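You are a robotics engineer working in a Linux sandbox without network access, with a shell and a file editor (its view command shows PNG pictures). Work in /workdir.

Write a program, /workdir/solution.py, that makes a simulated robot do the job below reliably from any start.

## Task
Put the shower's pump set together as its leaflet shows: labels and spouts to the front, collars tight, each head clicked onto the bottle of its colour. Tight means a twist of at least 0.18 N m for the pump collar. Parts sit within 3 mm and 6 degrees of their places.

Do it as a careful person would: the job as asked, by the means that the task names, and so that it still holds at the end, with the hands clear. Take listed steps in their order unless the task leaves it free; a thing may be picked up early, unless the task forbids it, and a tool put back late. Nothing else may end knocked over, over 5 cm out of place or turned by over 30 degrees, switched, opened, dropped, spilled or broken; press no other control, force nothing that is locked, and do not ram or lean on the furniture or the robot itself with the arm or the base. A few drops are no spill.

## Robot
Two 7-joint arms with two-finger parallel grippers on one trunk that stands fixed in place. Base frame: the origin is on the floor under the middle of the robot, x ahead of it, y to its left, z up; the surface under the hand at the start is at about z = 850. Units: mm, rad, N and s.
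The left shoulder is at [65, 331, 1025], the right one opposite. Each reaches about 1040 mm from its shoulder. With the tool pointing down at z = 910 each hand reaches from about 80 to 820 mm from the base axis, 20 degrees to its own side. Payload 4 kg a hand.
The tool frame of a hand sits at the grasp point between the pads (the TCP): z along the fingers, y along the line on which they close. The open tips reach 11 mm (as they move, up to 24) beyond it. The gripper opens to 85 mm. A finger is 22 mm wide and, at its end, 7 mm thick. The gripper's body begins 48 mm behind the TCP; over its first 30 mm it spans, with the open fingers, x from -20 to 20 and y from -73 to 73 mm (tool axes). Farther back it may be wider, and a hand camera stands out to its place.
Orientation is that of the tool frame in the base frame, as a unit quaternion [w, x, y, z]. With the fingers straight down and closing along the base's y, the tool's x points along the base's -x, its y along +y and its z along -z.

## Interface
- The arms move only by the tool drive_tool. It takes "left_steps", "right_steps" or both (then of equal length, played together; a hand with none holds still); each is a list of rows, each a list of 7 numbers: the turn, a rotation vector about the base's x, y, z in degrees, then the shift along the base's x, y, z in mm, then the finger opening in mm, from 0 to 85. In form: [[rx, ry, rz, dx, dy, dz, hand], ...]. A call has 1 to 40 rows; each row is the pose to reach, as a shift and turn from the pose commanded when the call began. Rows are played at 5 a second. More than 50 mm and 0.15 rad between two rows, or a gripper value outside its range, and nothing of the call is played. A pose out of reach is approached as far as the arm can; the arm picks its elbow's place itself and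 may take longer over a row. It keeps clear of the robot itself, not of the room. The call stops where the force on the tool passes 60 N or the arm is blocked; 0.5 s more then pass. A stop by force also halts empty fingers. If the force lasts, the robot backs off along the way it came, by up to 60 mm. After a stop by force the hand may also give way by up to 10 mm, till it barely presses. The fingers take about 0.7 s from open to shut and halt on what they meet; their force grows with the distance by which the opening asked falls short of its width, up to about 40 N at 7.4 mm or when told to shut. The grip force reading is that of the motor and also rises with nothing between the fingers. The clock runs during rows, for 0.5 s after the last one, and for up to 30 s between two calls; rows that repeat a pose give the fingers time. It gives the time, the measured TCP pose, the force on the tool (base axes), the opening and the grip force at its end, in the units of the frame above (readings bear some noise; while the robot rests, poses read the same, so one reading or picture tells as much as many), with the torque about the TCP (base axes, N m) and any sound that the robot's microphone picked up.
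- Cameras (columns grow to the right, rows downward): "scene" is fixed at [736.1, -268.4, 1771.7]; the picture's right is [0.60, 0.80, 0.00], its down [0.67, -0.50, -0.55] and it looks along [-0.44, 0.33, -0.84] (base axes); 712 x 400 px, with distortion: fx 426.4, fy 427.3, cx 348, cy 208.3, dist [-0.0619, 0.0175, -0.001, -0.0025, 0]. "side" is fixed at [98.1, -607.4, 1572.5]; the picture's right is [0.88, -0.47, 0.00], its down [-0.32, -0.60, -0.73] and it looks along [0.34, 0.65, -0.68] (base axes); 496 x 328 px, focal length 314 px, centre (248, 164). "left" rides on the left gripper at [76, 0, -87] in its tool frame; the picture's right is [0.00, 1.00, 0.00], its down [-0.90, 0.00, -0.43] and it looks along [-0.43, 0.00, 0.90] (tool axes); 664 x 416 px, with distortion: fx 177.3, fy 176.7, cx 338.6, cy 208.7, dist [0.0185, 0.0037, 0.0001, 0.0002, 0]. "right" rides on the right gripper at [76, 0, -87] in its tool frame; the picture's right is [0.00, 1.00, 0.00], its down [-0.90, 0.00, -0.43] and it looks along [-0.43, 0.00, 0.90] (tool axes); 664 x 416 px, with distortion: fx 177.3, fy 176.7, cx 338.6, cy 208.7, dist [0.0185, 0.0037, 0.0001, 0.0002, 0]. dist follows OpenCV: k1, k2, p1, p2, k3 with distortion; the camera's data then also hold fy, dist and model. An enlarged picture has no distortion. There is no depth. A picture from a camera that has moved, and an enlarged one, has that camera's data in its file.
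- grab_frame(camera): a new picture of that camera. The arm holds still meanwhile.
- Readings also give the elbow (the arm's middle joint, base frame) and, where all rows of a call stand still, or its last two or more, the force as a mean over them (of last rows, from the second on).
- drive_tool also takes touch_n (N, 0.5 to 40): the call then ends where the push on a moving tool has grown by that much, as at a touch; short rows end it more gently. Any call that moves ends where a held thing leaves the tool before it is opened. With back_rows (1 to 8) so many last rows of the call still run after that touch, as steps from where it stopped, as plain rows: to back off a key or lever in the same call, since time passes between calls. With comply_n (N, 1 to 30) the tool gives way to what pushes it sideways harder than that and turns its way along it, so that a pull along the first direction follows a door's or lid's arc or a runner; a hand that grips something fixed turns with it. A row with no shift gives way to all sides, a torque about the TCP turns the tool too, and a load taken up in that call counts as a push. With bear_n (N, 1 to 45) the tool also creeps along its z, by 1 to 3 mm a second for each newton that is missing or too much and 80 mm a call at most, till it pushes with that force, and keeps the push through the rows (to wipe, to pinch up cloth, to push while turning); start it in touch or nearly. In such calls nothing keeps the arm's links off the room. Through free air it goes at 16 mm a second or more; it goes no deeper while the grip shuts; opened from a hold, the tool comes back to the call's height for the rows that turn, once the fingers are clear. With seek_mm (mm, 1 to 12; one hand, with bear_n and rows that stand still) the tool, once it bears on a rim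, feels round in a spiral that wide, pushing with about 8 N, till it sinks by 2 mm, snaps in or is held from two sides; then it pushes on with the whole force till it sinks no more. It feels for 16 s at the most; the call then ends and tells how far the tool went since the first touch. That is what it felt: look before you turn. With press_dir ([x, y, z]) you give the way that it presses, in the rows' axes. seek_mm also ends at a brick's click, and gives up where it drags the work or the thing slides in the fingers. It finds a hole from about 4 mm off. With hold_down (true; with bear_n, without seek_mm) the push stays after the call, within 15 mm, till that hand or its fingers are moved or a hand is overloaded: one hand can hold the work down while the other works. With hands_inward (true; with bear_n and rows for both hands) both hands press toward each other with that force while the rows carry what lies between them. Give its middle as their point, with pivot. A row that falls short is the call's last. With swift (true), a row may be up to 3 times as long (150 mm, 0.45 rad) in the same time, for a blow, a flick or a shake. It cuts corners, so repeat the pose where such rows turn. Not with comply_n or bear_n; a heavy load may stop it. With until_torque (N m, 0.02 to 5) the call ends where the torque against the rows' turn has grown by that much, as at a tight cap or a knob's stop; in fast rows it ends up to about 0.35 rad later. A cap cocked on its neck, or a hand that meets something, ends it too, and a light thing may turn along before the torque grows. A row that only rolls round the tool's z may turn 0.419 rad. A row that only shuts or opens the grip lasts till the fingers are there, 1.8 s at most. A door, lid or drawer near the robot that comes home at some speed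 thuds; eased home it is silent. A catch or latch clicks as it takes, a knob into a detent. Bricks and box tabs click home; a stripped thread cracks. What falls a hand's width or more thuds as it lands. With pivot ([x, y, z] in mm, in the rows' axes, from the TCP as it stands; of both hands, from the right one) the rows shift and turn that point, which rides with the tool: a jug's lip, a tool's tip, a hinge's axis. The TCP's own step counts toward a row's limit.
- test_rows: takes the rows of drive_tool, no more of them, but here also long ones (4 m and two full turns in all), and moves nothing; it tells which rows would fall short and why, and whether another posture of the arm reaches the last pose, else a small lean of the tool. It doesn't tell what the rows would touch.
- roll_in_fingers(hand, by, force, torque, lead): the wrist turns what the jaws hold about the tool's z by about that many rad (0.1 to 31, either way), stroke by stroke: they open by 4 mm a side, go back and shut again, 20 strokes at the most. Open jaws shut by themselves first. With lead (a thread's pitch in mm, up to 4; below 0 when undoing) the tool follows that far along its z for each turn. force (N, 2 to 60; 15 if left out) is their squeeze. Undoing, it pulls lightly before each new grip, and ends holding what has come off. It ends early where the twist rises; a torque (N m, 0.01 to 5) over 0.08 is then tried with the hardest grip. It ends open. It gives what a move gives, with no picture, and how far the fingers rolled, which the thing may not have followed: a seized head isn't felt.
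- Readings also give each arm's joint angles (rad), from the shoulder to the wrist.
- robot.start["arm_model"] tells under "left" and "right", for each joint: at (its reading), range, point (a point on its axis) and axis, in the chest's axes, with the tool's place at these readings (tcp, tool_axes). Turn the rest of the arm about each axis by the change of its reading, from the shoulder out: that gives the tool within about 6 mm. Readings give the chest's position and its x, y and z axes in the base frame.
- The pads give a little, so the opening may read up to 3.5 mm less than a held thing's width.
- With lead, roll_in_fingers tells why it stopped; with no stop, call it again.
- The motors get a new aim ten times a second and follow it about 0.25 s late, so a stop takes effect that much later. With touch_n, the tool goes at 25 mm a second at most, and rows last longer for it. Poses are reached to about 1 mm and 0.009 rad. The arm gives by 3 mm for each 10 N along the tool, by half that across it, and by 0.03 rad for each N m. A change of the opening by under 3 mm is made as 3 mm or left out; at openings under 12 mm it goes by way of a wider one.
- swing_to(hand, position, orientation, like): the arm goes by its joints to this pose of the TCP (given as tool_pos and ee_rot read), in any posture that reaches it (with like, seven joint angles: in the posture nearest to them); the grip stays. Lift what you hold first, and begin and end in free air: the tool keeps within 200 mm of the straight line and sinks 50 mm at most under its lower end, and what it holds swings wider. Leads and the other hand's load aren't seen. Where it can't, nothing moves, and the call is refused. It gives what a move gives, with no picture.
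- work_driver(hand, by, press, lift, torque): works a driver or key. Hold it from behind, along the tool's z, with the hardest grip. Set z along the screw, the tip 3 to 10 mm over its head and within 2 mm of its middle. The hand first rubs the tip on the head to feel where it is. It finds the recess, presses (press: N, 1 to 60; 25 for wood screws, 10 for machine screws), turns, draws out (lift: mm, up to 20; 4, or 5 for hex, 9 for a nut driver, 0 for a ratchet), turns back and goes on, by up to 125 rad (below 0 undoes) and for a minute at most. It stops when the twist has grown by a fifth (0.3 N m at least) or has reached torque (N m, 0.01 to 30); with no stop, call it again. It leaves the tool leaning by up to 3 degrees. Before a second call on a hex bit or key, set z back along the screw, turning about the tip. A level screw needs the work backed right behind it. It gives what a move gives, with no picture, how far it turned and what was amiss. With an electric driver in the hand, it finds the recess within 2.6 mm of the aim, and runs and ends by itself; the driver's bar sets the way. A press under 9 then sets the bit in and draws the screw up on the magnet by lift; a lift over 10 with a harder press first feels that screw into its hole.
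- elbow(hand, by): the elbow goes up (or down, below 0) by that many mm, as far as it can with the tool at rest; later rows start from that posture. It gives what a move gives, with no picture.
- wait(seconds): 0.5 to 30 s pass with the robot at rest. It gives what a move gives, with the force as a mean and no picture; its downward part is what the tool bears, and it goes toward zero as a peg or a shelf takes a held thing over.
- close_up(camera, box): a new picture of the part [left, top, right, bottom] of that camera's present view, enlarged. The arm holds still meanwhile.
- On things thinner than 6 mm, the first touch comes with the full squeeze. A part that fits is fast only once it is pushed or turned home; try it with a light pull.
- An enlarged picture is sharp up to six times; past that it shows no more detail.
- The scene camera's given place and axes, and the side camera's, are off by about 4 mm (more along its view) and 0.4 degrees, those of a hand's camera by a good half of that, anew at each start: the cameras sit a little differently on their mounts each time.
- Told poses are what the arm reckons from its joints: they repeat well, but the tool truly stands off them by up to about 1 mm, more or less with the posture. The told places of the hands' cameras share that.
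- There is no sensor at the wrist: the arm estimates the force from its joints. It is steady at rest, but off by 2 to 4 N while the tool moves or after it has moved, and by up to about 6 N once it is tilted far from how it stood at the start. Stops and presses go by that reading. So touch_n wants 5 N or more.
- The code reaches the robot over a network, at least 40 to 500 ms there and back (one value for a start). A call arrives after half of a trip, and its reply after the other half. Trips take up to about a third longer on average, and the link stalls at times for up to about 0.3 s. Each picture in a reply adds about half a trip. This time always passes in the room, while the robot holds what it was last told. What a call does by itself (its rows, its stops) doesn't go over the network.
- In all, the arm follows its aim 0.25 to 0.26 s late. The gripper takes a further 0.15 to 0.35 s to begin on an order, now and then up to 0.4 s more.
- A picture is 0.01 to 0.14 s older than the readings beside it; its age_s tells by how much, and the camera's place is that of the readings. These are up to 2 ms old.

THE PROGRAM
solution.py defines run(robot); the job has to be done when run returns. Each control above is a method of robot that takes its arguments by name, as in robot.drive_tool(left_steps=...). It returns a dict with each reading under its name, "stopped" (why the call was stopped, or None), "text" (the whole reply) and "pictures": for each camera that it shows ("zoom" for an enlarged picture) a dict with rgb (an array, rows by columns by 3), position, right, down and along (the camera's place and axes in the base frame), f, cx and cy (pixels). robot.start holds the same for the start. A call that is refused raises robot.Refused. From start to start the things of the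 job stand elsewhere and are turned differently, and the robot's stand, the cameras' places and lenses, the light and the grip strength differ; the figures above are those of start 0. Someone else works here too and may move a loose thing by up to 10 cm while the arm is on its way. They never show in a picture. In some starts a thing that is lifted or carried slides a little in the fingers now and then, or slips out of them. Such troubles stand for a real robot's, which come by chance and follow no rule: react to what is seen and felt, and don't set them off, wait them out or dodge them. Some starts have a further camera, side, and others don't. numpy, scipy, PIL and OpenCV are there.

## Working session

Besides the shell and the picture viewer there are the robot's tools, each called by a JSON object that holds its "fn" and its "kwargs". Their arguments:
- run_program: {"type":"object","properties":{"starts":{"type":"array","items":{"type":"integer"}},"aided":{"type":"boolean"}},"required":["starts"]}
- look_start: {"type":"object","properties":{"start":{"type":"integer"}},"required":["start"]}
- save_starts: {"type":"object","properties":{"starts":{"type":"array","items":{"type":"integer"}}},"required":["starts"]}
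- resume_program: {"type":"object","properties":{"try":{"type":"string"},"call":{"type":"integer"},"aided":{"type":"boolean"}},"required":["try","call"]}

Start 0 reads:
t: 0.0
left_tool_pos: [345.8, 302.9, 1189.2]
left_ee_rot: [0.0, -0.001, 1.0, 0.0]
left_wrist_force: [0.0, 0.0, 0.0]
left_ft_torque: [0.01, 0.01, -0.01]
left_opening: 85.2
left_finger_force: 0.0
left_joint angles: [1.442, -0.211, 1.07, 1.478, 0.188, 1.763, 2.796]
left_elbow: [57.9, 413.0, 1437.0]
right_tool_pos: [373.1, -48.2, 1192.1]
right_ee_rot: [0.0, -0.001, 1.0, 0.0]
right_wrist_force: [0.0, 0.0, 0.0]
right_ft_torque: [0.0, -0.01, 0.01]
right_opening: 85.2
right_finger_force: 0.1
right_joint angles: [0.929, 0.276, 0.305, 1.072, -0.084, 1.805, 2.489]
right_elbow: [134.9, -240.0, 1428.8]
chest position: [0.1, -0.1, 1024.7]
chest axes: [[1.0, 0.0004, 0.0], [-0.0004, 1.0, 0.0], [0.0, 0.0, 1.0]]
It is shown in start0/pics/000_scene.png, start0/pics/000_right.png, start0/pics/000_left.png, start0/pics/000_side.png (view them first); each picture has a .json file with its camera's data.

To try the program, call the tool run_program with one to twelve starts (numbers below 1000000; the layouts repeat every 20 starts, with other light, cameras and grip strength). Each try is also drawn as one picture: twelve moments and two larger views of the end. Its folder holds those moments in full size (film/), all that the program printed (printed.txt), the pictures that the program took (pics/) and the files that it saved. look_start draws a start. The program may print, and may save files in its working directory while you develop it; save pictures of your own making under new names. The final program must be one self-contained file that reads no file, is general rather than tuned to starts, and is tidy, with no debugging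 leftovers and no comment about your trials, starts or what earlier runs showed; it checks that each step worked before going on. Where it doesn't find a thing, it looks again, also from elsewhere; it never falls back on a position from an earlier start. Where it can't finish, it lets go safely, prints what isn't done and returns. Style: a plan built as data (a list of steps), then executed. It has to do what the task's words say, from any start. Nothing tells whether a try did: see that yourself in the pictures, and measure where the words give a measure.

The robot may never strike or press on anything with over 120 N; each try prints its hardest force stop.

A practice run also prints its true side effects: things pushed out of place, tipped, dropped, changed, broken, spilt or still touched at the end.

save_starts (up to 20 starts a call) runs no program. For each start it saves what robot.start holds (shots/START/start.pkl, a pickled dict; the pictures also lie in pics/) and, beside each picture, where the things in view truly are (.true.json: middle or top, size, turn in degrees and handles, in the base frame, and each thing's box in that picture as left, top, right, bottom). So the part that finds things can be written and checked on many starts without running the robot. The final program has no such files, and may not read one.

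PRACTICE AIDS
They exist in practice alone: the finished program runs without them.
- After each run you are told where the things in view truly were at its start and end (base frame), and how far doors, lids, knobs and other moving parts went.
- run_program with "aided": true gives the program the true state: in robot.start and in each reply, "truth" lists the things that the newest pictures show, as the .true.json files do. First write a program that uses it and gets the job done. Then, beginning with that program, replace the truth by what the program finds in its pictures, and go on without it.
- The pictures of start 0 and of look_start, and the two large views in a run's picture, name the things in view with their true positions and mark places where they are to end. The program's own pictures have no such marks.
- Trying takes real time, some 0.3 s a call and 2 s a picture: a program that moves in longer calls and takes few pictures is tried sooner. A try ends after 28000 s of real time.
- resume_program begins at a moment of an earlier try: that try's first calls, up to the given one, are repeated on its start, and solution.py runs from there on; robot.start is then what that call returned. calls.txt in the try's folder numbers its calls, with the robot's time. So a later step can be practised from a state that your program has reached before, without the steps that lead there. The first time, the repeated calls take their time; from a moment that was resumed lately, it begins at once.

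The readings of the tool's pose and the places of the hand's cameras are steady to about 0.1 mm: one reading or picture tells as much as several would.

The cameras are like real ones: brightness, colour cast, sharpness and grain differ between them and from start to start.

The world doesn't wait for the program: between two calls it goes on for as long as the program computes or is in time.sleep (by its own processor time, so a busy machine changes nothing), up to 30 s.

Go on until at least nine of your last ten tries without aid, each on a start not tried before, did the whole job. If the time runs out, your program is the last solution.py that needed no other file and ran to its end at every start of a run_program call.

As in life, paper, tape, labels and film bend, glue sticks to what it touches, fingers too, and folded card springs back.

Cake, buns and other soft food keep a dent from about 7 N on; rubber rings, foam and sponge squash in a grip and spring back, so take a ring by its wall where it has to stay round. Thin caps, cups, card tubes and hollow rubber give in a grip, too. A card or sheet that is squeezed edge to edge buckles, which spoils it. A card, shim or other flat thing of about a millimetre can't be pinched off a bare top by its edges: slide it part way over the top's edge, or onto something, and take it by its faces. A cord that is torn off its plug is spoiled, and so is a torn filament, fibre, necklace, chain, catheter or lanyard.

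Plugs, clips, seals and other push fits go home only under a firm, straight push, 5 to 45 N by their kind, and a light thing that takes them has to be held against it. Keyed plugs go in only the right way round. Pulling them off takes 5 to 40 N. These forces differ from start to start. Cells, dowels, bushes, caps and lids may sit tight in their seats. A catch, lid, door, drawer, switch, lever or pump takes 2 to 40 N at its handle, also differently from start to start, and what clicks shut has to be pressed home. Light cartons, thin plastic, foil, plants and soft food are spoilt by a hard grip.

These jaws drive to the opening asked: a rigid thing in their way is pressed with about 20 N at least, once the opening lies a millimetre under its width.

```bash
cd /workdir; ls -laR . | head -50; cat start0/pics/*.json; nproc; free -g
```

```text
.:
total 16
drwxr-xr-x  4 agent agent 4096 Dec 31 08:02 .
drwxr-xr-x 22 root  root  4096 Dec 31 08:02 ..
drwxr-xr-x  2 agent agent 4096 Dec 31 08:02 pics
drwxr-xr-x  3 agent agent 4096 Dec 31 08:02 start0

./pics:
total 8
drwxr-xr-x 2 agent agent 4096 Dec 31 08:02 .
drwxr-xr-x 4 agent agent 4096 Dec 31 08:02 ..

./start0:
total 12
drwxr-xr-x 3 agent agent 4096 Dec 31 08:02 .
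drwxr-xr-x 4 agent agent 4096 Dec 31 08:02 ..
drwxr-xr-x 2 agent agent 4096 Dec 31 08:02 pics

./start0/pics:
total 1592
drwxr-xr-x 2 agent agent   4096 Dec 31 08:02 .
drwxr-xr-x 3 agent agent   4096 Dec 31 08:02 ..
-rw-r--r-- 1 agent agent    269 Jan  1  1970 000_left.json
-rw-r--r-- 1 agent agent 410781 Jan  1  1970 000_left.png
-rw-r--r-- 1 agent agent    272 Jan  1  1970 000_right.json
-rw-r--r-- 1 agent agent 399616 Jan  1  1970 000_right.png
-rw-r--r-- 1 agent agent    274 Jan  1  1970 000_scene.json
-rw-r--r-- 1 agent agent 473511 Jan  1  1970 000_scene.png
-rw-r--r-- 1 agent agent    196 Jan  1  1970 000_side.json
-rw-r--r-- 1 agent agent 312125 Jan  1  1970 000_side.png
{"position": [270.8, 302.7, 1277.2], "right": [0.0002, 1.0, -0.0017], "down": [0.903, 0.0005, 0.4295], "along": [0.4295, -0.0016, -0.903], "f": 177.3, "cx": 338.6, "cy": 208.7, "fy": 176.7, "dist": [0.0185, 0.0037, 0.0001, 0.0002, 0], "model": "radial", "age_s": 0.019}{"position": [297.2, -48.5, 1278.9], "right": [-0.0001, 1.0, -0.0017], "down": [0.9031, 0.0008, 0.4294], "along": [0.4294, -0.0016, -0.9031], "f": 177.3, "cx": 338.6, "cy": 208.7, "fy": 176.7, "dist": [0.0185, 0.0037, 0.0001, 0.0002, 0], "model": "radial", "age_s": 0.039}{"position": [736.1, -268.4, 1771.7], "right": [0.6022, 0.7984, 0.0], "down": [0.6687, -0.5043, -0.5464], "along": [-0.4362, 0.329, -0.8375], "f": 426.4, "cx": 348.0, "cy": 208.3, "fy": 427.3, "dist": [-0.0619, 0.0175, -0.001, -0.0025, 0], "model": "radial", "age_s": 0.047}{"position": [98.1, -607.4, 1572.5], "right": [0.8831, -0.4692, 0.0], "down": [-0.3203, -0.6027, -0.7309], "along": [0.3429, 0.6454, -0.6825], "f": 314.5, "cx": 248.0, "cy": 164.0, "age_s": 0.071}2
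               total        used        free      shared  buff/cache   available
Mem:               3           0           3           0           0           3
Swap:              0           0           0
```

View /workdir/start0/pics/000_scene.png

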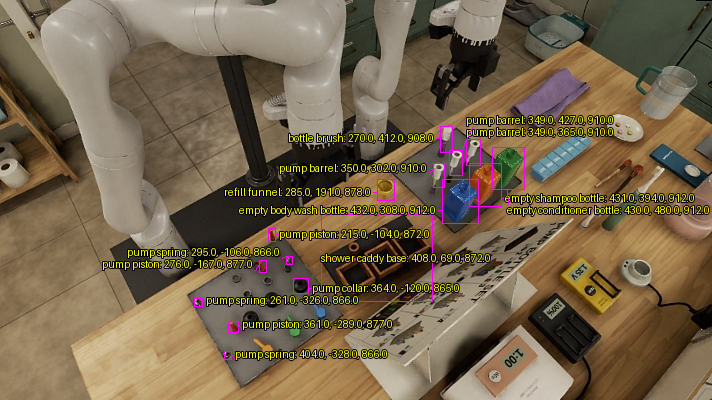

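View /workdir/start0/pics/000_right.png

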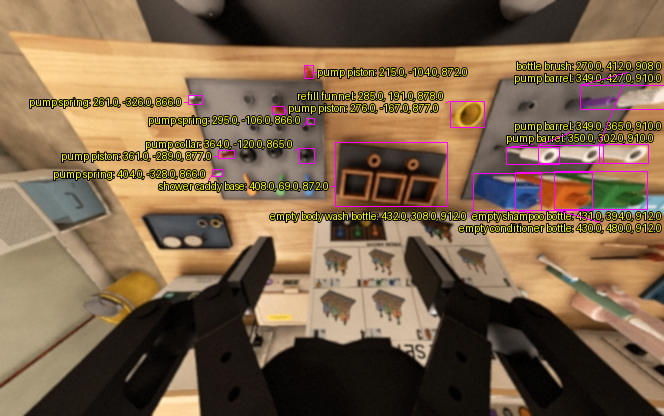

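View /workdir/start0/pics/000_left.png

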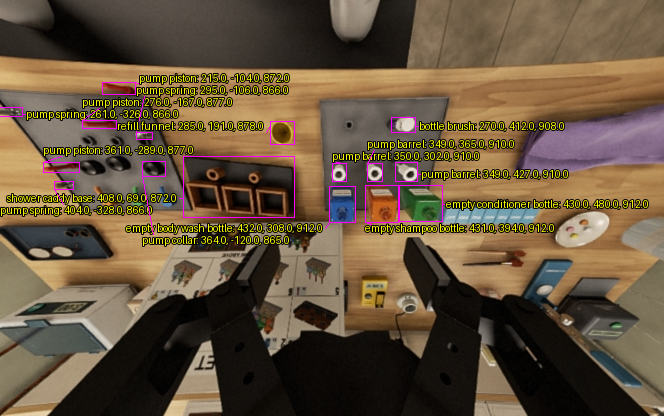

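View /workdir/start0/pics/000_side.png

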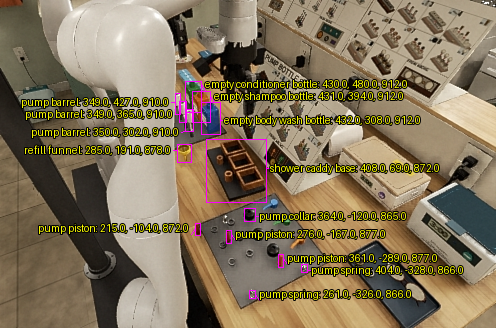

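{"fn": "save_starts", "kwargs": {"starts": [0,1,2,3,4,5,6,7,8,9,10,11,12,13,14,15,16,17,18,19]}}

```text
shots/0: start.pkl, pics/000_scene.true.json, pics/000_right.true.json, pics/000_left.true.json, pics/000_side.true.json
shots/1: start.pkl, pics/000_scene.true.json, pics/000_right.true.json, pics/000_left.true.json, pics/000_side.true.json
shots/2: start.pkl, pics/000_scene.true.json, pics/000_right.true.json, pics/000_left.true.json, pics/000_side.true.json
shots/3: start.pkl, pics/000_scene.true.json, pics/000_right.true.json, pics/000_left.true.json, pics/000_side.true.json
shots/4: start.pkl, pics/000_scene.true.json, pics/000_right.true.json, pics/000_left.true.json, pics/000_side.true.json
shots/5: start.pkl, pics/000_scene.true.json, pics/000_right.true.json, pics/000_left.true.json, pics/000_side.true.json
shots/6: start.pkl, pics/000_scene.true.json, pics/000_right.true.json, pics/000_left.true.json, pics/000_side.true.json
shots/7: start.pkl, pics/000_scene.true.json, pics/000_right.true.json, pics/000_left.true.json, pics/000_side.true.json
shots/8: start.pkl, pics/000_scene.true.json, pics/000_right.true.json, pics/000_left.true.json, pics/000_side.true.json
shots/9: start.pkl, pics/000_scene.true.json, pics/000_right.true.json, pics/000_left.true.json, pics/000_side.true.json
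shots/10: start.pkl, pics/000_scene.true.json, pics/000_right.true.json, pics/000_left.true.json, pics/000_side.true.json
shots/11: start.pkl, pics/000_scene.true.json, pics/000_right.true.json, pics/000_left.true.json, pics/000_side.true.json
shots/12: start.pkl, pics/000_scene.true.json, pics/000_right.true.json, pics/000_left.true.json, pics/000_side.true.json
shots/13: start.pkl, pics/000_scene.true.json, pics/000_right.true.json, pics/000_left.true.json, pics/000_side.true.json
shots/14: start.pkl, pics/000_scene.true.json, pics/000_right.true.json, pics/000_left.true.json, pics/000_side.true.json
shots/15: start.pkl, pics/000_scene.true.json, pics/000_right.true.json, pics/000_left.true.json, pics/000_side.true.json
shots/16: start.pkl, pics/000_scene.true.json, pics/000_right.true.json, pics/000_left.true.json, pics/000_side.true.json
shots/17: start.pkl, pics/000_scene.true.json, pics/000_right.true.json, pics/000_left.true.json, pics/000_side.true.json
shots/18: start.pkl, pics/000_scene.true.json, pics/000_right.true.json, pics/000_left.true.json, pics/000_side.true.json
shots/19: start.pkl, pics/000_scene.true.json, pics/000_right.true.json, pics/000_left.true.json, pics/000_side.true.json
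```

{"fn": "look_start", "kwargs": {"start": 1}}

```text
t: 0.0
left_tool_pos: [314.3, 206.6, 1203.3]
left_ee_rot: [0.0, 0.0, 1.0, 0.0]
left_wrist_force: [0.0, 0.0, -0.1]
left_ft_torque: [0.0, 0.0, -0.01]
left_opening: 85.3
left_finger_force: 0.1
left_joint angles: [0.698, -0.066, 0.229, 1.417, 0.016, 1.789, 2.674]
left_elbow: [43.1, 351.1, 1444.8]
right_tool_pos: [373.4, -46.8, 1075.1]
right_ee_rot: [0.0, 0.0, 1.0, 0.0]
right_wrist_force: [-0.3, 0.2, 0.0]
right_ft_torque: [-0.03, -0.04, 0.02]
right_opening: 85.3
right_finger_force: 0.0
right_joint angles: [0.609, 0.276, -0.168, 1.445, 0.045, 1.424, 2.365]
right_elbow: [155.9, -270.2, 1430.0]
chest position: [-0.1, -0.1, 1024.8]
chest axes: [[1.0, 0.0004, 0.0], [-0.0004, 1.0, 0.0], [0.0, 0.0, 1.0]]
pictures: runs/002_start1/pics/000_scene.png, runs/002_start1/pics/000_right.png, runs/002_start1/pics/000_left.png, runs/002_start1/pics/000_side.png
```

```bash
cd /workdir; ls shots/0/pics; cat shots/0/pics/000_scene.true.json; echo; python3 -c "
import pickle
d=pickle.load(open('shots/0/start.pkl','rb'))
for k,v in d.items():
    if k!='pictures': print(k,v)
for k,v in d['pictures'].items(): print(k,{a:(b if a!='rgb' else b.shape) for a,b in v.items()})
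"; python3 -c "import cv2,scipy,numpy,sys;print(cv2.__version__,scipy.__version__,numpy.__version__,sys.version)"; pip list 2>/dev/null
```

```text
000_left.json
000_left.png
000_left.true.json
000_right.json
000_right.png
000_right.true.json
000_scene.json
000_scene.png
000_scene.true.json
000_side.json
000_side.png
000_side.true.json
{"time_s": 0.0, "things": [{"name": "shower caddy base", "centre": [408.0, 69.0, 872.0], "size": [240.0, 120.0, 44.0], "yaw": -96.0, "tilt": 0, "foot_top_z": [850.0, 894.0], "box": [321, 214, 432, 301]}, {"name": "pump barrel", "centre": [350.0, 302.0, 910.0], "size": [24.0, 23.0, 110.0], "yaw": -89.0, "tilt": 1, "foot_top_z": [855.0, 966.0], "box": [433, 163, 444, 187]}, {"name": "pump spring", "centre": [404.0, -328.0, 866.0], "size": [12.0, 12.0, 22.0], "yaw": 162.0, "tilt": 0, "foot_top_z": [855.0, 877.0], "box": [224, 351, 231, 359]}, {"name": "pump piston", "centre": [361.0, -289.0, 877.0], "size": [12.0, 12.0, 44.0], "yaw": -56.0, "tilt": 0, "foot_top_z": [855.0, 899.0], "box": [228, 321, 238, 332]}, {"name": "empty shampoo bottle", "centre": [431.0, 394.0, 912.0], "size": [52.0, 52.0, 114.0], "yaw": -89.0, "tilt": 0, "foot_top_z": [855.0, 969.0], "box": [469, 163, 501, 206]}, {"name": "pump barrel", "centre": [349.0, 365.0, 910.0], "size": [24.0, 23.0, 110.0], "yaw": -89.0, "tilt": 0, "foot_top_z": [855.0, 966.0], "box": [449, 150, 462, 175]}, {"name": "pump spring", "centre": [261.0, -326.0, 866.0], "size": [12.0, 12.0, 22.0], "yaw": -31.0, "tilt": 0, "foot_top_z": [855.0, 877.0], "box": [194, 298, 202, 306]}, {"name": "pump piston", "centre": [276.0, -167.0, 877.0], "size": [12.0, 12.0, 44.0], "yaw": 28.0, "tilt": 0, "foot_top_z": [855.0, 899.0], "box": [259, 260, 266, 272]}, {"name": "empty conditioner bottle", "centre": [430.0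, 480.0, 912.0], "size": [52.0, 52.0, 114.0], "yaw": -89.0, "tilt": 0, "foot_top_z": [855.0, 969.0], "box": [492, 147, 524, 189]}, {"name": "pump barrel", "centre": [349.0, 427.0, 910.0], "size": [24.0, 23.0, 110.0], "yaw": -89.0, "tilt": 1, "foot_top_z": [855.0, 966.0], "box": [466, 139, 480, 165]}, {"name": "pump spring", "centre": [295.0, -106.0, 866.0], "size": [12.0, 12.0, 22.0], "yaw": 29.0, "tilt": 0, "foot_top_z": [855.0, 877.0], "box": [286, 256, 292, 264]}, {"name": "pump piston", "centre": [215.0, -104.0, 872.0], "size": [12.0, 12.0, 44.0], "yaw": 8.0, "tilt": 0, "foot_top_z": [850.0, 894.0], "box": [268, 228, 275, 241]}, {"name": "empty body wash bottle", "centre": [432.0, 308.0, 912.0], "size": [52.0, 52.0, 114.0], "yaw": -89.0, "tilt": 0, "foot_top_z": [855.0, 969.0], "box": [442, 179, 478, 223]}, {"name": "refill funnel", "centre": [285.0, 191.0, 878.0], "size": [42.0, 42.0, 56.0], "yaw": 48.0, "tilt": 0, "foot_top_z": [850.0, 906.0], "box": [377, 179, 394, 200]}, {"name": "bottle brush", "centre": [270.0, 412.0, 908.0], "size": [20.0, 20.0, 106.0], "yaw": -89.0, "tilt": 0, "foot_top_z": [855.0, 961.0], "box": [440, 126, 452, 152]}, {"name": "pump collar", "centre": [364.0, -120.0, 865.0], "size": [32.0, 32.0, 21.0], "yaw": -90.0, "tilt": 0, "foot_top_z": [855.0, 876.0], "box": [293, 278, 308, 293]}]}
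stopped None
text t: 0.0
left_tool_pos: [345.8, 302.9, 1189.2]
left_ee_rot: [0.0, -0.001, 1.0, 0.0]
left_wrist_force: [0.0, 0.0, 0.0]
left_ft_torque: [0.01, 0.01, -0.01]
left_opening: 85.2
left_finger_force: 0.0
left_joint angles: [1.442, -0.211, 1.07, 1.478, 0.188, 1.763, 2.796]
left_elbow: [57.9, 413.0, 1437.0]
right_tool_pos: [373.1, -48.2, 1192.1]
right_ee_rot: [0.0, -0.001, 1.0, 0.0]
right_wrist_force: [0.0, 0.0, 0.0]
right_ft_torque: [0.0, -0.01, 0.01]
right_opening: 85.2
right_finger_force: 0.1
right_joint angles: [0.929, 0.276, 0.305, 1.072, -0.084, 1.805, 2.489]
right_elbow: [134.9, -240.0, 1428.8]
chest position: [0.1, -0.1, 1024.7]
chest axes: [[1.0, 0.0004, 0.0], [-0.0004, 1.0, 0.0], [0.0, 0.0, 1.0]]
t 0.0
left_tool_pos [345.8, 302.9, 1189.2]
left_ee_rot [0.0, -0.001, 1.0, 0.0]
left_wrist_force [0.0, 0.0, 0.0]
left_ft_torque [0.01, 0.01, -0.01]
left_opening 85.2
left_finger_force 0.0
left_joint angles [1.442, -0.211, 1.07, 1.478, 0.188, 1.763, 2.796]
left_elbow [57.9, 413.0, 1437.0]
right_tool_pos [373.1, -48.2, 1192.1]
right_ee_rot [0.0, -0.001, 1.0, 0.0]
right_wrist_force [0.0, 0.0, 0.0]
right_ft_torque [0.0, -0.01, 0.01]
right_opening 85.2
right_finger_force 0.1
right_joint angles [0.929, 0.276, 0.305, 1.072, -0.084, 1.805, 2.489]
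right_elbow [134.9, -240.0, 1428.8]
chest position [0.1, -0.1, 1024.7]
chest axes [[1.0, 0.0004, 0.0], [-0.0004, 1.0, 0.0], [0.0, 0.0, 1.0]]
arm_model {'left': {'at': [1.44199, -0.21188, 1.06989, 1.47794, 0.18902, 1.76243, 2.79584], 'range': [[-3.05433, 3.05433], [-2.19911, 2.19911], [-3.05433, 3.05433], [0.03491, 2.53073], [-3.05433, 3.05433], [-2.04204, 2.04204], [-3.05433, 3.05433]], 'point': [[60.0, 330.0, -128.4], [65.3, 330.7, 0.0], [66.0, 375.4, 205.7], [58.0, 413.4, 412.5], [248.2, 338.4, 453.5], [345.9, 303.1, 473.8], [346.0, 302.9, 306.3]], 'axis': [[0.0, 0.0, -1.0], [0.9917, 0.1285, 0.0], [-0.027, 0.2085, 0.9776], [0.366, 0.9121, -0.1844], [0.9237, -0.332, 0.1911], [0.3382, 0.9411, 0.0], [0.0006, -0.0002, -1.0]], 'slides': [False, False, False, False, False, False, False], 'tcp': [346.1, 302.9, 164.3], 'tool_axes': [[-1.0, -0.0007, -0.0006], [-0.0007, 1.0, -0.0002], [0.0006, -0.0002, -1.0]]}, 'right': {'at': [0.92904, 0.27663, 0.30613, 1.07146, -0.08447, 1.80484, 2.48901], 'range': [[-3.05433, 3.05433], [-2.19911, 2.19911], [-3.05433, 3.05433], [0.03491, 2.53073], [-3.05433, 3.05433], [-2.04204, 2.04204], [-3.05433, 3.05433]], 'point': [[60.0, -330.0, -128.4], [64.3, -333.2, 0.0], [103.8, -291.0, 202.4], [134.4, -239.9, 404.2], [291.6, -111.5, 452.1], [373.3, -48.7, 476.7], [373.3, -48.6, 309.2]], 'axis': [[0.0, 0.0, 1.0], [-0.801, 0.5986, 0.0], [-0.1635, -0.2188, -0.962], [-0.5902, 0.803, -0.0823], [-0.7723, -0.5914, -0.2321], [-0.608, 0.794, -0.0002], [-0.0003, 0.0, 1.0]], 'slides': [False, False, False, False, False, False, False], 'tcp': [373.3, -48.6, 167.2], 'tool_axes': [[-1.0, -0.0009, -0.0003], [-0.0009, 1.0, 0.0], [0.0003, 0.0, -1.0]]}}
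scene {'position': array([ 736.1, -268.4, 1771.7]), 'right': array([0.6022, 0.7984, 0.    ]), 'down': array([ 0.6687, -0.5043, -0.5464]), 'along': array([-0.4362,  0.329 , -0.8375]), 'f': 426.4, 'cx': 348.0, 'cy': 208.3, 'fy': 427.3, 'dist': array([-0.0619,  0.0175, -0.001 , -0.0025,  0.    ]), 'model': 'radial', 'age_s': 0.047, 'rgb': (400, 712, 3)}
right {'position': array([ 297.2,  -48.5, 1278.9]), 'right': array([-1.0e-04,  1.0e+00, -1.7e-03]), 'down': array([9.031e-01, 8.000e-04, 4.294e-01]), 'along': array([ 0.4294, -0.0016, -0.9031]), 'f': 177.3, 'cx': 338.6, 'cy': 208.7, 'fy': 176.7, 'dist': array([0.0185, 0.0037, 0.0001, 0.0002, 0.    ]), 'model': 'radial', 'age_s': 0.039, 'rgb': (416, 664, 3)}
left {'position': array([ 270.8,  302.7, 1277.2]), 'right': array([ 2.0e-04,  1.0e+00, -1.7e-03]), 'down': array([9.030e-01, 5.000e-04, 4.295e-01]), 'along': array([ 0.4295, -0.0016, -0.903 ]), 'f': 177.3, 'cx': 338.6, 'cy': 208.7, 'fy': 176.7, 'dist': array([0.0185, 0.0037, 0.0001, 0.0002, 0.    ]), 'model': 'radial', 'age_s': 0.019, 'rgb': (416, 664, 3)}
side {'position': array([  98.1, -607.4, 1572.5]), 'right': array([ 0.8831, -0.4692,  0.    ]), 'down': array([-0.3203, -0.6027, -0.7309]), 'along': array([ 0.3429,  0.6454, -0.6825]), 'f': 314.5, 'cx': 248.0, 'cy': 164.0, 'age_s': 0.071, 'rgb': (328, 496, 3)}
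4.12.0 1.16.1 2.3.5 3.13.15 (main, Aug  5 2026, 12:25:43) [GCC 15.3.0]
```

View /workdir/runs/002_start1/pics/000_scene.png

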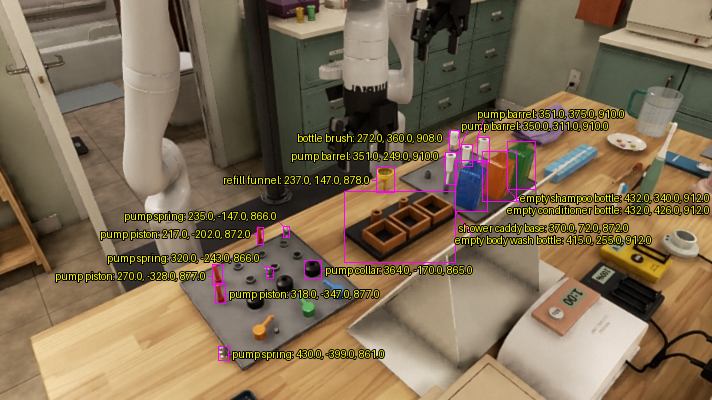

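```bash
cd /workdir; cat > solution.py <<'EOF'
import numpy as np, json
from PIL import Image
from scipy.spatial.transform import Rotation as Rot
def run(robot):
    print([k for k in dir(robot) if not k.startswith('_')])
    print(json.dumps(robot.start.get('truth')))
    r=robot.close_up(camera='side', box=[245,40,345,200])
    print(r['text'], {k:(v if k!='rgb' else v.shape) for k,v in r['pictures']['zoom'].items()})
    r=robot.close_up(camera='side', box=[280,0,496,130])
    # right hand: back and tilt toward the leaflet
    rows=[[0,-35*i/10,0,-100*i/10,80*i/10,-80*i/10,85] for i in range(1,11)]
    r=robot.drive_tool(right_steps=rows)
    print(r['text'], list(r.keys()), list(r['pictures'].keys()))
    r=robot.grab_frame(camera='right')
    r=robot.close_up(camera='right', box=[240,80,440,280])
    print(r['text'], {k:(v if k!='rgb' else v.shape) for k,v in r['pictures']['zoom'].items()})
EOF
python3 - <<'EOF'
import json,glob,pickle
for s in range(20):
    things={}
    for f in sorted(glob.glob(f'/workdir/shots/{s}/pics/*.true.json')):
        for t in json.load(open(f))['things']:
            things[(t['name'],tuple(t['centre']))]=t
    d=pickle.load(open(f'/workdir/shots/{s}/start.pkl','rb'))
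    print('START',s,d['left_tool_pos'],d['right_tool_pos'],list(d['pictures']),d['pictures']['scene']['position'], d['chest position'])
    if s<4:
      for k in sorted(things):
        t=things[k]; print('  ',t['name'],t['centre'],t['size'],t['yaw'],t['tilt'],t['foot_top_z'],{a:b for a,b in t.items() if a not in('name','centre','size','yaw','tilt','foot_top_z','box')})
EOF
```

```text
START 0 [345.8, 302.9, 1189.2] [373.1, -48.2, 1192.1] ['scene', 'right', 'left', 'side'] [ 736.1 -268.4 1771.7] [0.1, -0.1, 1024.7]
   bottle brush [270.0, 412.0, 908.0] [20.0, 20.0, 106.0] -89.0 0 [855.0, 961.0] {}
   empty body wash bottle [432.0, 308.0, 912.0] [52.0, 52.0, 114.0] -89.0 0 [855.0, 969.0] {}
   empty conditioner bottle [430.0, 480.0, 912.0] [52.0, 52.0, 114.0] -89.0 0 [855.0, 969.0] {}
   empty shampoo bottle [431.0, 394.0, 912.0] [52.0, 52.0, 114.0] -89.0 0 [855.0, 969.0] {}
   pump barrel [349.0, 365.0, 910.0] [24.0, 23.0, 110.0] -89.0 0 [855.0, 966.0] {}
   pump barrel [349.0, 427.0, 910.0] [24.0, 23.0, 110.0] -89.0 1 [855.0, 966.0] {}
   pump barrel [350.0, 302.0, 910.0] [24.0, 23.0, 110.0] -89.0 1 [855.0, 966.0] {}
   pump collar [364.0, -120.0, 865.0] [32.0, 32.0, 21.0] -90.0 0 [855.0, 876.0] {}
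   pump piston [215.0, -104.0, 872.0] [12.0, 12.0, 44.0] 8.0 0 [850.0, 894.0] {}
   pump piston [276.0, -167.0, 877.0] [12.0, 12.0, 44.0] 28.0 0 [855.0, 899.0] {}
   pump piston [361.0, -289.0, 877.0] [12.0, 12.0, 44.0] -56.0 0 [855.0, 899.0] {}
   pump spring [261.0, -326.0, 866.0] [12.0, 12.0, 22.0] -31.0 0 [855.0, 877.0] {}
   pump spring [295.0, -106.0, 866.0] [12.0, 12.0, 22.0] 29.0 0 [855.0, 877.0] {}
   pump spring [404.0, -328.0, 866.0] [12.0, 12.0, 22.0] 162.0 0 [855.0, 877.0] {}
   refill funnel [285.0, 191.0, 878.0] [42.0, 42.0, 56.0] 48.0 0 [850.0, 906.0] {}
   shower caddy base [408.0, 69.0, 872.0] [240.0, 120.0, 44.0] -96.0 0 [850.0, 894.0] {}
START 1 [314.3, 206.6, 1203.3] [373.4, -46.8, 1075.1] ['scene', 'right', 'left', 'side'] [ 911.4 -527.3 1485.3] [-0.1, -0.1, 1024.8]
   bottle brush [272.0, 360.0, 908.0] [20.0, 20.0, 106.0] -90.0 0 [855.0, 961.0] {}
   empty body wash bottle [415.0, 255.0, 912.0] [52.0, 52.0, 114.0] -164.0 0 [855.0, 969.0] {}
   empty conditioner bottle [432.0, 426.0, 912.0] [52.0, 52.0, 114.0] -90.0 0 [855.0, 969.0] {}
   empty shampoo bottle [432.0, 340.0, 912.0] [52.0, 52.0, 114.0] -90.0 0 [855.0, 969.0] {}
   pump barrel [350.0, 311.0, 910.0] [24.0, 23.0, 110.0] -90.0 1 [855.0, 966.0] {}
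   pump barrel [351.0, 249.0, 910.0] [24.0, 23.0, 110.0] -90.0 1 [855.0, 966.0] {}
   pump barrel [351.0, 375.0, 910.0] [24.0, 23.0, 110.0] -90.0 1 [855.0, 966.0] {}
   pump collar [364.0, -170.0, 865.0] [32.0, 32.0, 21.0] -90.0 0 [855.0, 876.0] {}
   pump piston [217.0, -202.0, 872.0] [12.0, 12.0, 44.0] -136.0 0 [850.0, 894.0] {}
   pump piston [270.0, -328.0, 877.0] [12.0, 12.0, 44.0] 138.0 0 [855.0, 899.0] {}
   pump piston [318.0, -347.0, 877.0] [12.0, 12.0, 44.0] 26.0 0 [855.0, 899.0] {}
   pump spring [235.0, -147.0, 866.0] [12.0, 12.0, 22.0] 173.0 0 [855.0, 877.0] {}
   pump spring [320.0, -243.0, 866.0] [12.0, 12.0, 22.0] 66.0 0 [855.0, 877.0] {}
   pump spring [430.0, -399.0, 861.0] [12.0, 12.0, 22.0] -158.0 0 [850.0, 872.0] {}
   refill funnel [237.0, 147.0, 878.0] [42.0, 42.0, 56.0] -36.0 0 [850.0, 906.0] {}
   shower caddy base [370.0, 72.0, 872.0] [240.0, 120.0, 44.0] -90.0 0 [850.0, 894.0] {}
START 2 [410.4, 207.3, 1106.7] [434.2, -151.4, 1139.6] ['scene', 'right', 'left', 'side'] [ 812.7 -450.3 1647.5] [-0.1, 0.0, 1024.9]
   bottle brush [270.0, 307.0, 908.0] [20.0, 20.0, 106.0] -89.0 0 [855.0, 961.0] {}
   empty body wash bottle [432.0, 205.0, 912.0] [52.0, 52.0, 114.0] -89.0 0 [855.0, 969.0] {}
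   empty conditioner bottle [428.0, 376.0, 912.0] [52.0, 52.0, 114.0] -89.0 0 [855.0, 969.0] {}
   empty shampoo bottle [430.0, 290.0, 912.0] [52.0, 52.0, 114.0] -89.0 0 [855.0, 969.0] {}
   pump barrel [349.0, 261.0, 910.0] [24.0, 23.0, 110.0] -89.0 0 [855.0, 966.0] {}
   pump barrel [349.0, 323.0, 910.0] [24.0, 23.0, 110.0] -89.0 1 [855.0, 966.0] {}
   pump barrel [351.0, 198.0, 910.0] [24.0, 23.0, 110.0] -89.0 1 [855.0, 966.0] {}
   pump collar [364.0, -220.0, 865.0] [32.0, 32.0, 21.0] -90.0 0 [855.0, 876.0] {}
   pump piston [216.0, -206.0, 872.0] [12.0, 12.0, 44.0] -102.0 0 [850.0, 894.0] {}
   pump piston [318.0, -405.0, 877.0] [12.0, 12.0, 44.0] 153.0 0 [855.0, 899.0] {}
   pump piston [406.0, -425.0, 877.0] [12.0, 12.0, 44.0] 78.0 0 [855.0, 899.0] {}
   pump spring [264.0, -377.0, 866.0] [12.0, 12.0, 22.0] 172.0 0 [855.0, 877.0] {}
   pump spring [264.0, -287.0, 866.0] [12.0, 12.0, 22.0] 83.0 0 [855.0, 877.0] {}
   pump spring [313.0, -287.0, 866.0] [12.0, 12.0, 22.0] 2.0 0 [855.0, 877.0] {}
   refill funnel [210.0, 298.0, 878.0] [42.0, 42.0, 56.0] -69.0 0 [850.0, 906.0] {}
   shower caddy base [352.0, -48.0, 872.0] [240.0, 120.0, 44.0] -18.0 0 [850.0, 894.0] {}
START 3 [348.0, 301.0, 1180.0] [375.4, -27.0, 1076.1] ['scene', 'right', 'left', 'side'] [ 753.3 -434.3 1662.8] [0.2, -0.0, 1024.6]
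   bottle brush [372.0, 410.0, 908.0] [20.0, 20.0, 106.0] -90.0 0 [855.0, 961.0] {}
   empty body wash bottle [532.0, 304.0, 912.0] [52.0, 52.0, 114.0] -90.0 0 [855.0, 969.0] {}
   empty conditioner bottle [532.0, 476.0, 912.0] [52.0, 52.0, 114.0] -90.0 0 [855.0, 969.0] {}
   empty shampoo bottle [532.0, 390.0, 912.0] [52.0, 52.0, 114.0] -90.0 0 [855.0, 969.0] {}
   pump barrel [450.0, 299.0, 910.0] [24.0, 23.0, 110.0] -90.0 1 [855.0, 966.0] {}
   pump barrel [450.0, 361.0, 910.0] [24.0, 23.0, 110.0] -90.0 1 [855.0, 966.0] {}
   pump barrel [451.0, 425.0, 910.0] [24.0, 23.0, 110.0] -90.0 1 [855.0, 966.0] {}
   pump collar [464.0, -120.0, 865.0] [32.0, 32.0, 21.0] -90.0 0 [855.0, 876.0] {}
   pump piston [374.0, -208.0, 877.0] [12.0, 12.0, 44.0] -23.0 0 [855.0, 899.0] {}
   pump piston [401.0, -70.0, 872.0] [12.0, 12.0, 44.0] -150.0 0 [850.0, 894.0] {}
   pump piston [469.0, -311.0, 877.0] [12.0, 12.0, 44.0] 33.0 0 [855.0, 899.0] {}
   pump spring [319.0, -79.0, 861.0] [12.0, 12.0, 22.0] 146.0 0 [850.0, 872.0] {}
   pump spring [389.0, -291.0, 866.0] [12.0, 12.0, 22.0] 51.0 0 [855.0, 877.0] {}
   pump spring [585.0, -182.0, 861.0] [12.0, 12.0, 22.0] 23.0 0 [850.0, 872.0] {}
   refill funnel [320.0, 370.0, 878.0] [42.0, 42.0, 56.0] -114.0 0 [850.0, 906.0] {}
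   shower caddy base [447.0, 134.0, 872.0] [240.0, 120.0, 44.0] -18.0 0 [850.0, 894.0] {}
START 4 [432.5, 156.7, 1075.8] [427.2, -169.4, 1123.2] ['scene', 'right', 'left', 'side'] [ 942.2 -286.2 1694.1] [0.1, 0.2, 1024.8]
START 5 [358.9, 287.7, 1193.5] [455.1, -64.9, 1120.4] ['scene', 'right', 'left', 'side'] [ 918.2  366.  1714.8] [-0.1, -0.0, 1024.9]
START 6 [332.4, 176.1, 1188.2] [424.9, -175.8, 1140.0] ['scene', 'right', 'left', 'side'] [1049.7 -373.9 1512.5] [-0.1, 0.0, 1024.7]
START 7 [445.3, 310.9, 1111.5] [367.2, -82.0, 1169.0] ['scene', 'right', 'left', 'side'] [1014.2 -252.9 1532.2] [-0.1, -0.1, 1024.7]
START 8 [399.6, 227.1, 1180.6] [444.0, -121.2, 1075.7] ['scene', 'right', 'left', 'side'] [ 924.4  -62.7 1747.2] [-0.2, -0.1, 1024.8]
START 9 [398.5, 230.1, 1172.6] [366.1, -85.2, 1147.6] ['scene', 'right', 'left', 'side'] [1077.7  -28.8 1562.9] [0.0, -0.1, 1024.7]
START 10 [345.9, 145.9, 1180.8] [342.3, -155.1, 1199.1] ['scene', 'right', 'left', 'side'] [ 131.9 -784.1 1508.3] [-0.1, 0.1, 1024.9]
START 11 [427.3, 336.3, 1098.0] [374.7, -31.2, 1106.7] ['scene', 'right', 'left', 'side'] [1038.4   81.5 1628.6] [-0.0, -0.1, 1024.9]
START 12 [432.8, 154.5, 1075.8] [345.6, -148.6, 1189.9] ['scene', 'right', 'left', 'side'] [ 129.4 -822.5 1462.8] [0.0, 0.1, 1024.8]
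START 13 [441.9, 126.8, 1103.7] [384.6, -252.7, 1152.3] ['scene', 'right', 'left', 'side'] [ 877.2 -828.5 1899.5] [0.1, -0.1, 1024.9]
START 14 [397.9, 230.0, 1140.7] [447.0, -106.5, 1107.3] ['scene', 'right', 'left', 'side'] [ 953.9 -350.2 1678.9] [-0.0, -0.1, 1024.7]
START 15 [435.4, 324.5, 1108.4] [452.3, -82.0, 1120.5] ['scene', 'right', 'left', 'side'] [ 941.7 -343.2 1597.7] [-0.1, 0.2, 1024.9]
START 16 [419.9, 188.8, 1124.8] [435.8, -147.6, 1076.3] ['scene', 'right', 'left', 'side'] [ 308.2 -806.5 1461.9] [0.1, -0.0, 1024.7]
START 17 [405.4, 360.9, 1133.5] [374.6, -35.9, 1076.1] ['scene', 'right', 'left', 'side'] [ 965.1 -177.9 1756.4] [0.0, 0.2, 1024.7]
START 18 [433.3, 153.2, 1139.1] [406.7, -214.7, 1131.3] ['scene', 'right', 'left', 'side'] [ 554.6 -809.  1551.9] [-0.1, -0.0, 1024.7]
START 19 [371.2, 271.2, 1169.0] [437.7, -141.2, 1104.2] ['scene', 'right', 'left', 'side'] [ 893.8 -292.3 1624. ] [-0.2, 0.1, 1024.8]
```

{"fn": "run_program", "kwargs": {"starts": [0], "aided": true}}

```text
start 0: the program ran to its end; ended at 4 s after 5 calls; force stops 0; side effects: none; picture: runs/003_start0/film.png
truly, at the start (base frame, mm): shower caddy base middle [408.0, 69.0, 872.0], turned -96.0 degrees; pump barrel middle [350.0, 302.0, 910.0], turned -89.0 degrees; pump spring middle [404.0, -328.0, 866.0], turned 162.0 degrees; pump piston middle [361.0, -289.0, 877.0], turned -56.0 degrees; empty shampoo bottle middle [431.0, 394.0, 912.0], turned -89.0 degrees; pump barrel middle [349.0, 365.0, 910.0], turned -89.0 degrees; pump spring middle [261.0, -326.0, 866.0], turned -31.0 degrees; pump piston middle [276.0, -167.0, 877.0], turned 28.0 degrees; empty conditioner bottle middle [430.0, 480.0, 912.0], turned -89.0 degrees; pump barrel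 middle [349.0, 427.0, 910.0], turned -89.0 degrees; pump spring middle [295.0, -106.0, 866.0], turned 29.0 degrees; pump piston middle [215.0, -104.0, 872.0], turned 8.0 degrees; empty body wash bottle middle [432.0, 308.0, 912.0], turned -89.0 degrees; refill funnel middle [285.0, 191.0, 878.0], turned 48.0 degrees; bottle brush middle [270.0, 412.0, 908.0], turned -89.0 degrees; pump collar middle [364.0, -120.0, 865.0], turned -90.0 degrees
truly, at the end (base frame, mm): shower caddy base middle [408.0, 69.0, 872.0], turned -96.0 degrees; pump barrel middle [350.0, 302.0, 910.0], turned -89.0 degrees; pump spring middle [404.0, -328.0, 866.0], turned 162.0 degrees; pump piston middle [361.0, -289.0, 877.0], turned -56.0 degrees; empty shampoo bottle middle [431.0, 394.0, 912.0], turned -89.0 degrees; pump barrel middle [349.0, 365.0, 910.0], turned -89.0 degrees; pump spring middle [261.0, -326.0, 866.0], turned -31.0 degrees; pump piston middle [276.0, -167.0, 877.0], turned 28.0 degrees; empty conditioner bottle middle [430.0, 480.0, 912.0], turned -89.0 degrees; pump barrel middle [349.0, 427.0, 910.0], turned -89.0 degrees; pump spring middle [295.0, -106.0, 866.0], turned 29.0 degrees; pump piston middle [215.0, -104.0, 872.0], turned 8.0 degrees; empty body wash bottle middle [432.0, 308.0, 912.0], turned -89.0 degrees; refill funnel middle [285.0, 191.0, 878.0], turned 48.0 degrees; bottle brush middle [270.0, 412.0, 908.0], turned -89.0 degrees; pump collar middle [364.0, -120.0, 865.0], turned -90.0 degrees
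 "pump piston", "centre": [215.0, -104.0, 872.0], "size": [12.0, 12.0, 44.0], "yaw": 8.0, "tilt": 0, "foot_top_z": [850.0, 894.0]}, {"name": "empty body wash bottle", "centre": [432.0, 308.0, 912.0], "size": [52.0, 52.0, 114.0], "yaw": -89.0, "tilt": 0, "foot_top_z": [855.0, 969.0]}, {"name": "refill funnel", "centre": [285.0, 191.0, 878.0], "size": [42.0, 42.0, 56.0], "yaw": 48.0, "tilt": 0, "foot_top_z": [850.0, 906.0]}, {"name": "bottle brush", "centre": [270.0, 412.0, 908.0], "size": [20.0, 20.0, 106.0], "yaw": -89.0, "tilt": 0, "foot_top_z": [855.0, 961.0]}, {"name": "pump collar", "centre": [364.0, -120.0, 865.0], "size": [32.0, 32.0, 21.0], "yaw": -90.0, "tilt": 0, "foot_top_z": [855.0, 876.0]}]
2.05 times; it has an f, cx and cy of its own {'position': array([  98.1, -607.4, 1572.5]), 'right': array([ 0.8831, -0.4692,  0.    ]), 'down': array([-0.3203, -0.6027, -0.7309]), 'along': array([ 0.3429,  0.6454, -0.6825]), 'f': 644.7, 'cx': 151.6, 'cy': 254.2, 'age_s': 0.067, 'rgb': (328, 496, 3)}
t: 3.1
left_tool_pos: [345.8, 302.8, 1189.2]
left_ee_rot: [0.0, -0.001, 1.0, 0.0]
left_wrist_force: [0.4, 0.3, -0.4]
left_ft_torque: [-0.03, 0.01, -0.09]
left_opening: 85.2
left_finger_force: 0.1
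left_joint angles: [1.442, -0.211, 1.07, 1.478, 0.188, 1.763, 2.796]
left_elbow: [57.9, 413.0, 1437.0]
right_tool_pos: [272.7, 31.9, 1111.9]
right_ee_rot: [0.301, 0.0, 0.954, 0.0]
right_wrist_force: [1.9, -0.1, 0.3]
right_ft_torque: [0.03, 0.05, -0.15]
right_opening: 85.2
right_finger_force: 0.1
right_joint angles: [1.497, 0.14, 0.033, 1.676, 0.627, 1.312, 1.515]
right_elbow: [69.9, -271.8, 1440.9]
right joints allow a turn about the tool's z of: [4.538, -1.571]
chest position: [0.1, -0.1, 1024.7]
chest axes: [[1.0, 0.0, 0.0], [0.0, 1.0, 0.0], [0.0, 0.0, 1.0]] ['stopped', 'text', 't', 'left_tool_pos', 'left_ee_rot', 'left_wrist_force', 'left_ft_torque', 'left_opening', 'left_finger_force', 'left_joint angles', 'left_elbow', 'right_tool_pos', 'right_ee_rot', 'right_wrist_force', 'right_ft_torque', 'right_opening', 'right_finger_force', 'right_joint angles', 'right_elbow', "right joints allow a turn about the tool's z of", 'chest position', 'chest axes', 'truth', 'pictures'] []
2.08 times; it has an f, cx and cy of its own {'position': array([ 160.9,   31.7, 1139.7]), 'right': array([ 0.0013,  1.    , -0.0022]), 'down': array([0.4952, 0.0013, 0.8688]), 'along': array([ 0.8688, -0.0023, -0.4952]), 'f': 369.6, 'cx': 329.1, 'cy': 266.3, 'age_s': 0.016, 'rgb': (415, 664, 3)}
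```

```bash
cd /workdir; ls -R runs/003_start0; cat runs/003_start0/calls.txt; head -c 600 runs/003_start0/printed.txt
```

```text
runs/003_start0:
calls.txt
film
film.png
pics
printed.txt
solution.py

runs/003_start0/film:
00_0s.png
01_0s.png
02_0s.png
03_0s.png
04_0s.png
05_0s.png
06_4s.png
07_4s.png
08_4s.png
09_4s.png
10_4s.png
11_4s.png

runs/003_start0/pics:
000_left.json
000_left.png
000_right.json
000_right.png
000_scene.json
000_scene.png
000_side.json
000_side.png
001_zoom.json
001_zoom.png
002_zoom.json
002_zoom.png
004_right.json
004_right.png
005_zoom.json
005_zoom.png
1 0.1 s close_up
2 0.4 s close_up
3 3.1 s drive_tool
4 3.3 s grab_frame
5 3.6 s close_up
['Refused', 'start']
[{"name": "shower caddy base", "centre": [408.0, 69.0, 872.0], "size": [240.0, 120.0, 44.0], "yaw": -96.0, "tilt": 0, "foot_top_z": [850.0, 894.0]}, {"name": "pump barrel", "centre": [350.0, 302.0, 910.0], "size": [24.0, 23.0, 110.0], "yaw": -89.0, "tilt": 1, "foot_top_z": [855.0, 966.0]}, {"name": "pump spring", "centre": [404.0, -328.0, 866.0], "size": [12.0, 12.0, 22.0], "yaw": 162.0, "tilt": 0, "foot_top_z": [855.0, 877.0]}, {"name": "pump piston", "centre": [361.0, -289.0, 877.0], "size": [12.0, 12.0, 44.0], "yaw": -56.0, "tilt": 0, "foot_top_z": [855.0, 899.0]}, {"na
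```

View /workdir/runs/003_start0/film.png

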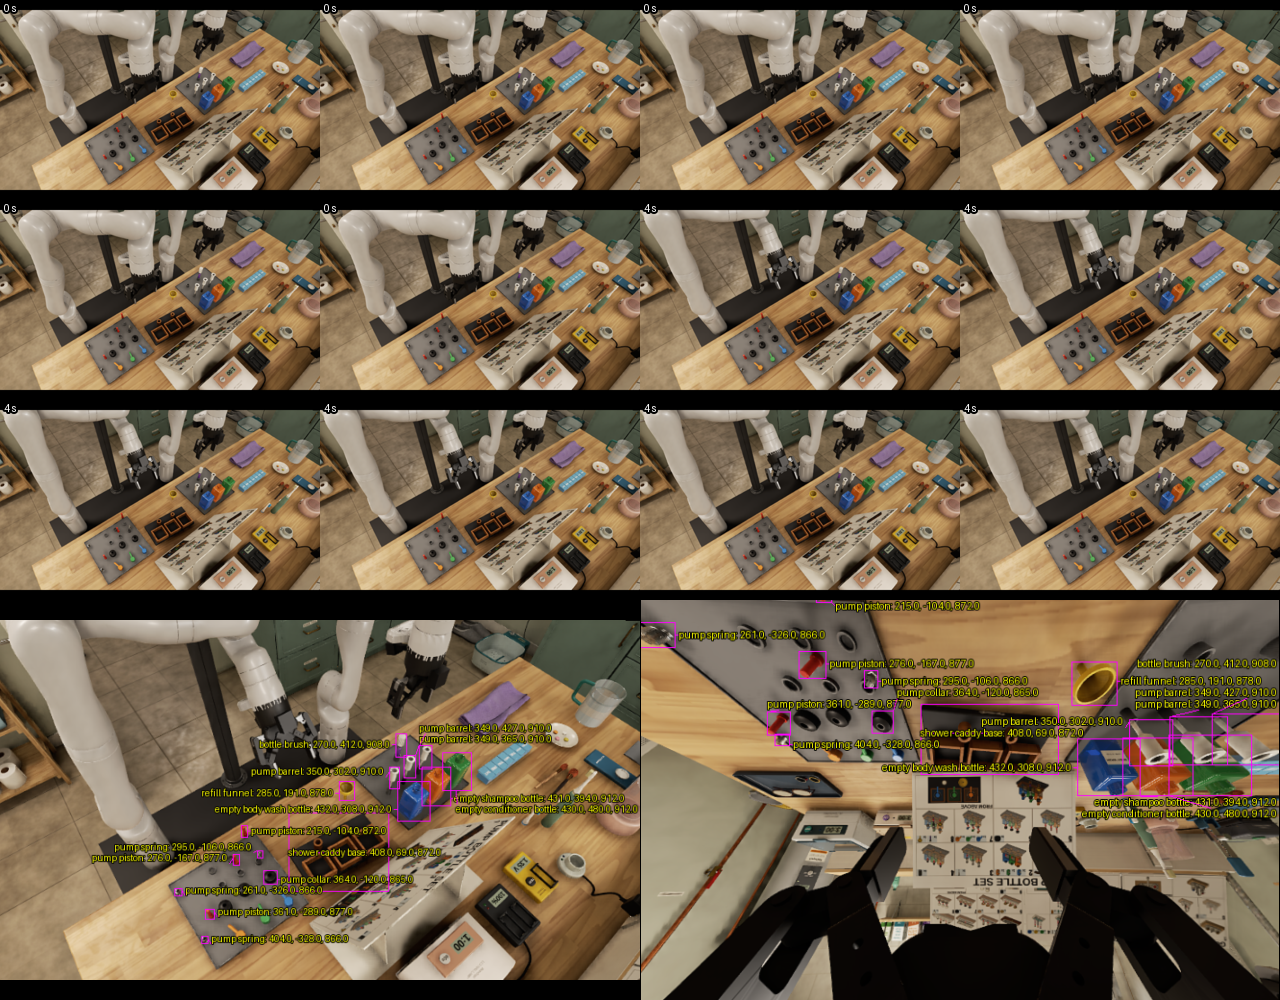

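```bash
cd /workdir; mkdir -p v; python3 -c "
from PIL import Image
a=Image.open('runs/003_start0/pics/005_zoom.png').rotate(180).resize((1328,830),Image.LANCZOS);a.save('v/a.png')
b=Image.open('runs/003_start0/pics/001_zoom.png');c=Image.open('runs/003_start0/pics/002_zoom.png')
o=Image.new('RGB',(992,328*4));o.paste(b.resize((992,656),Image.LANCZOS),(0,0));o.paste(c.resize((992,656),Image.LANCZOS),(0,656));o.save('v/b.png')"
```

```text
(no output)
```

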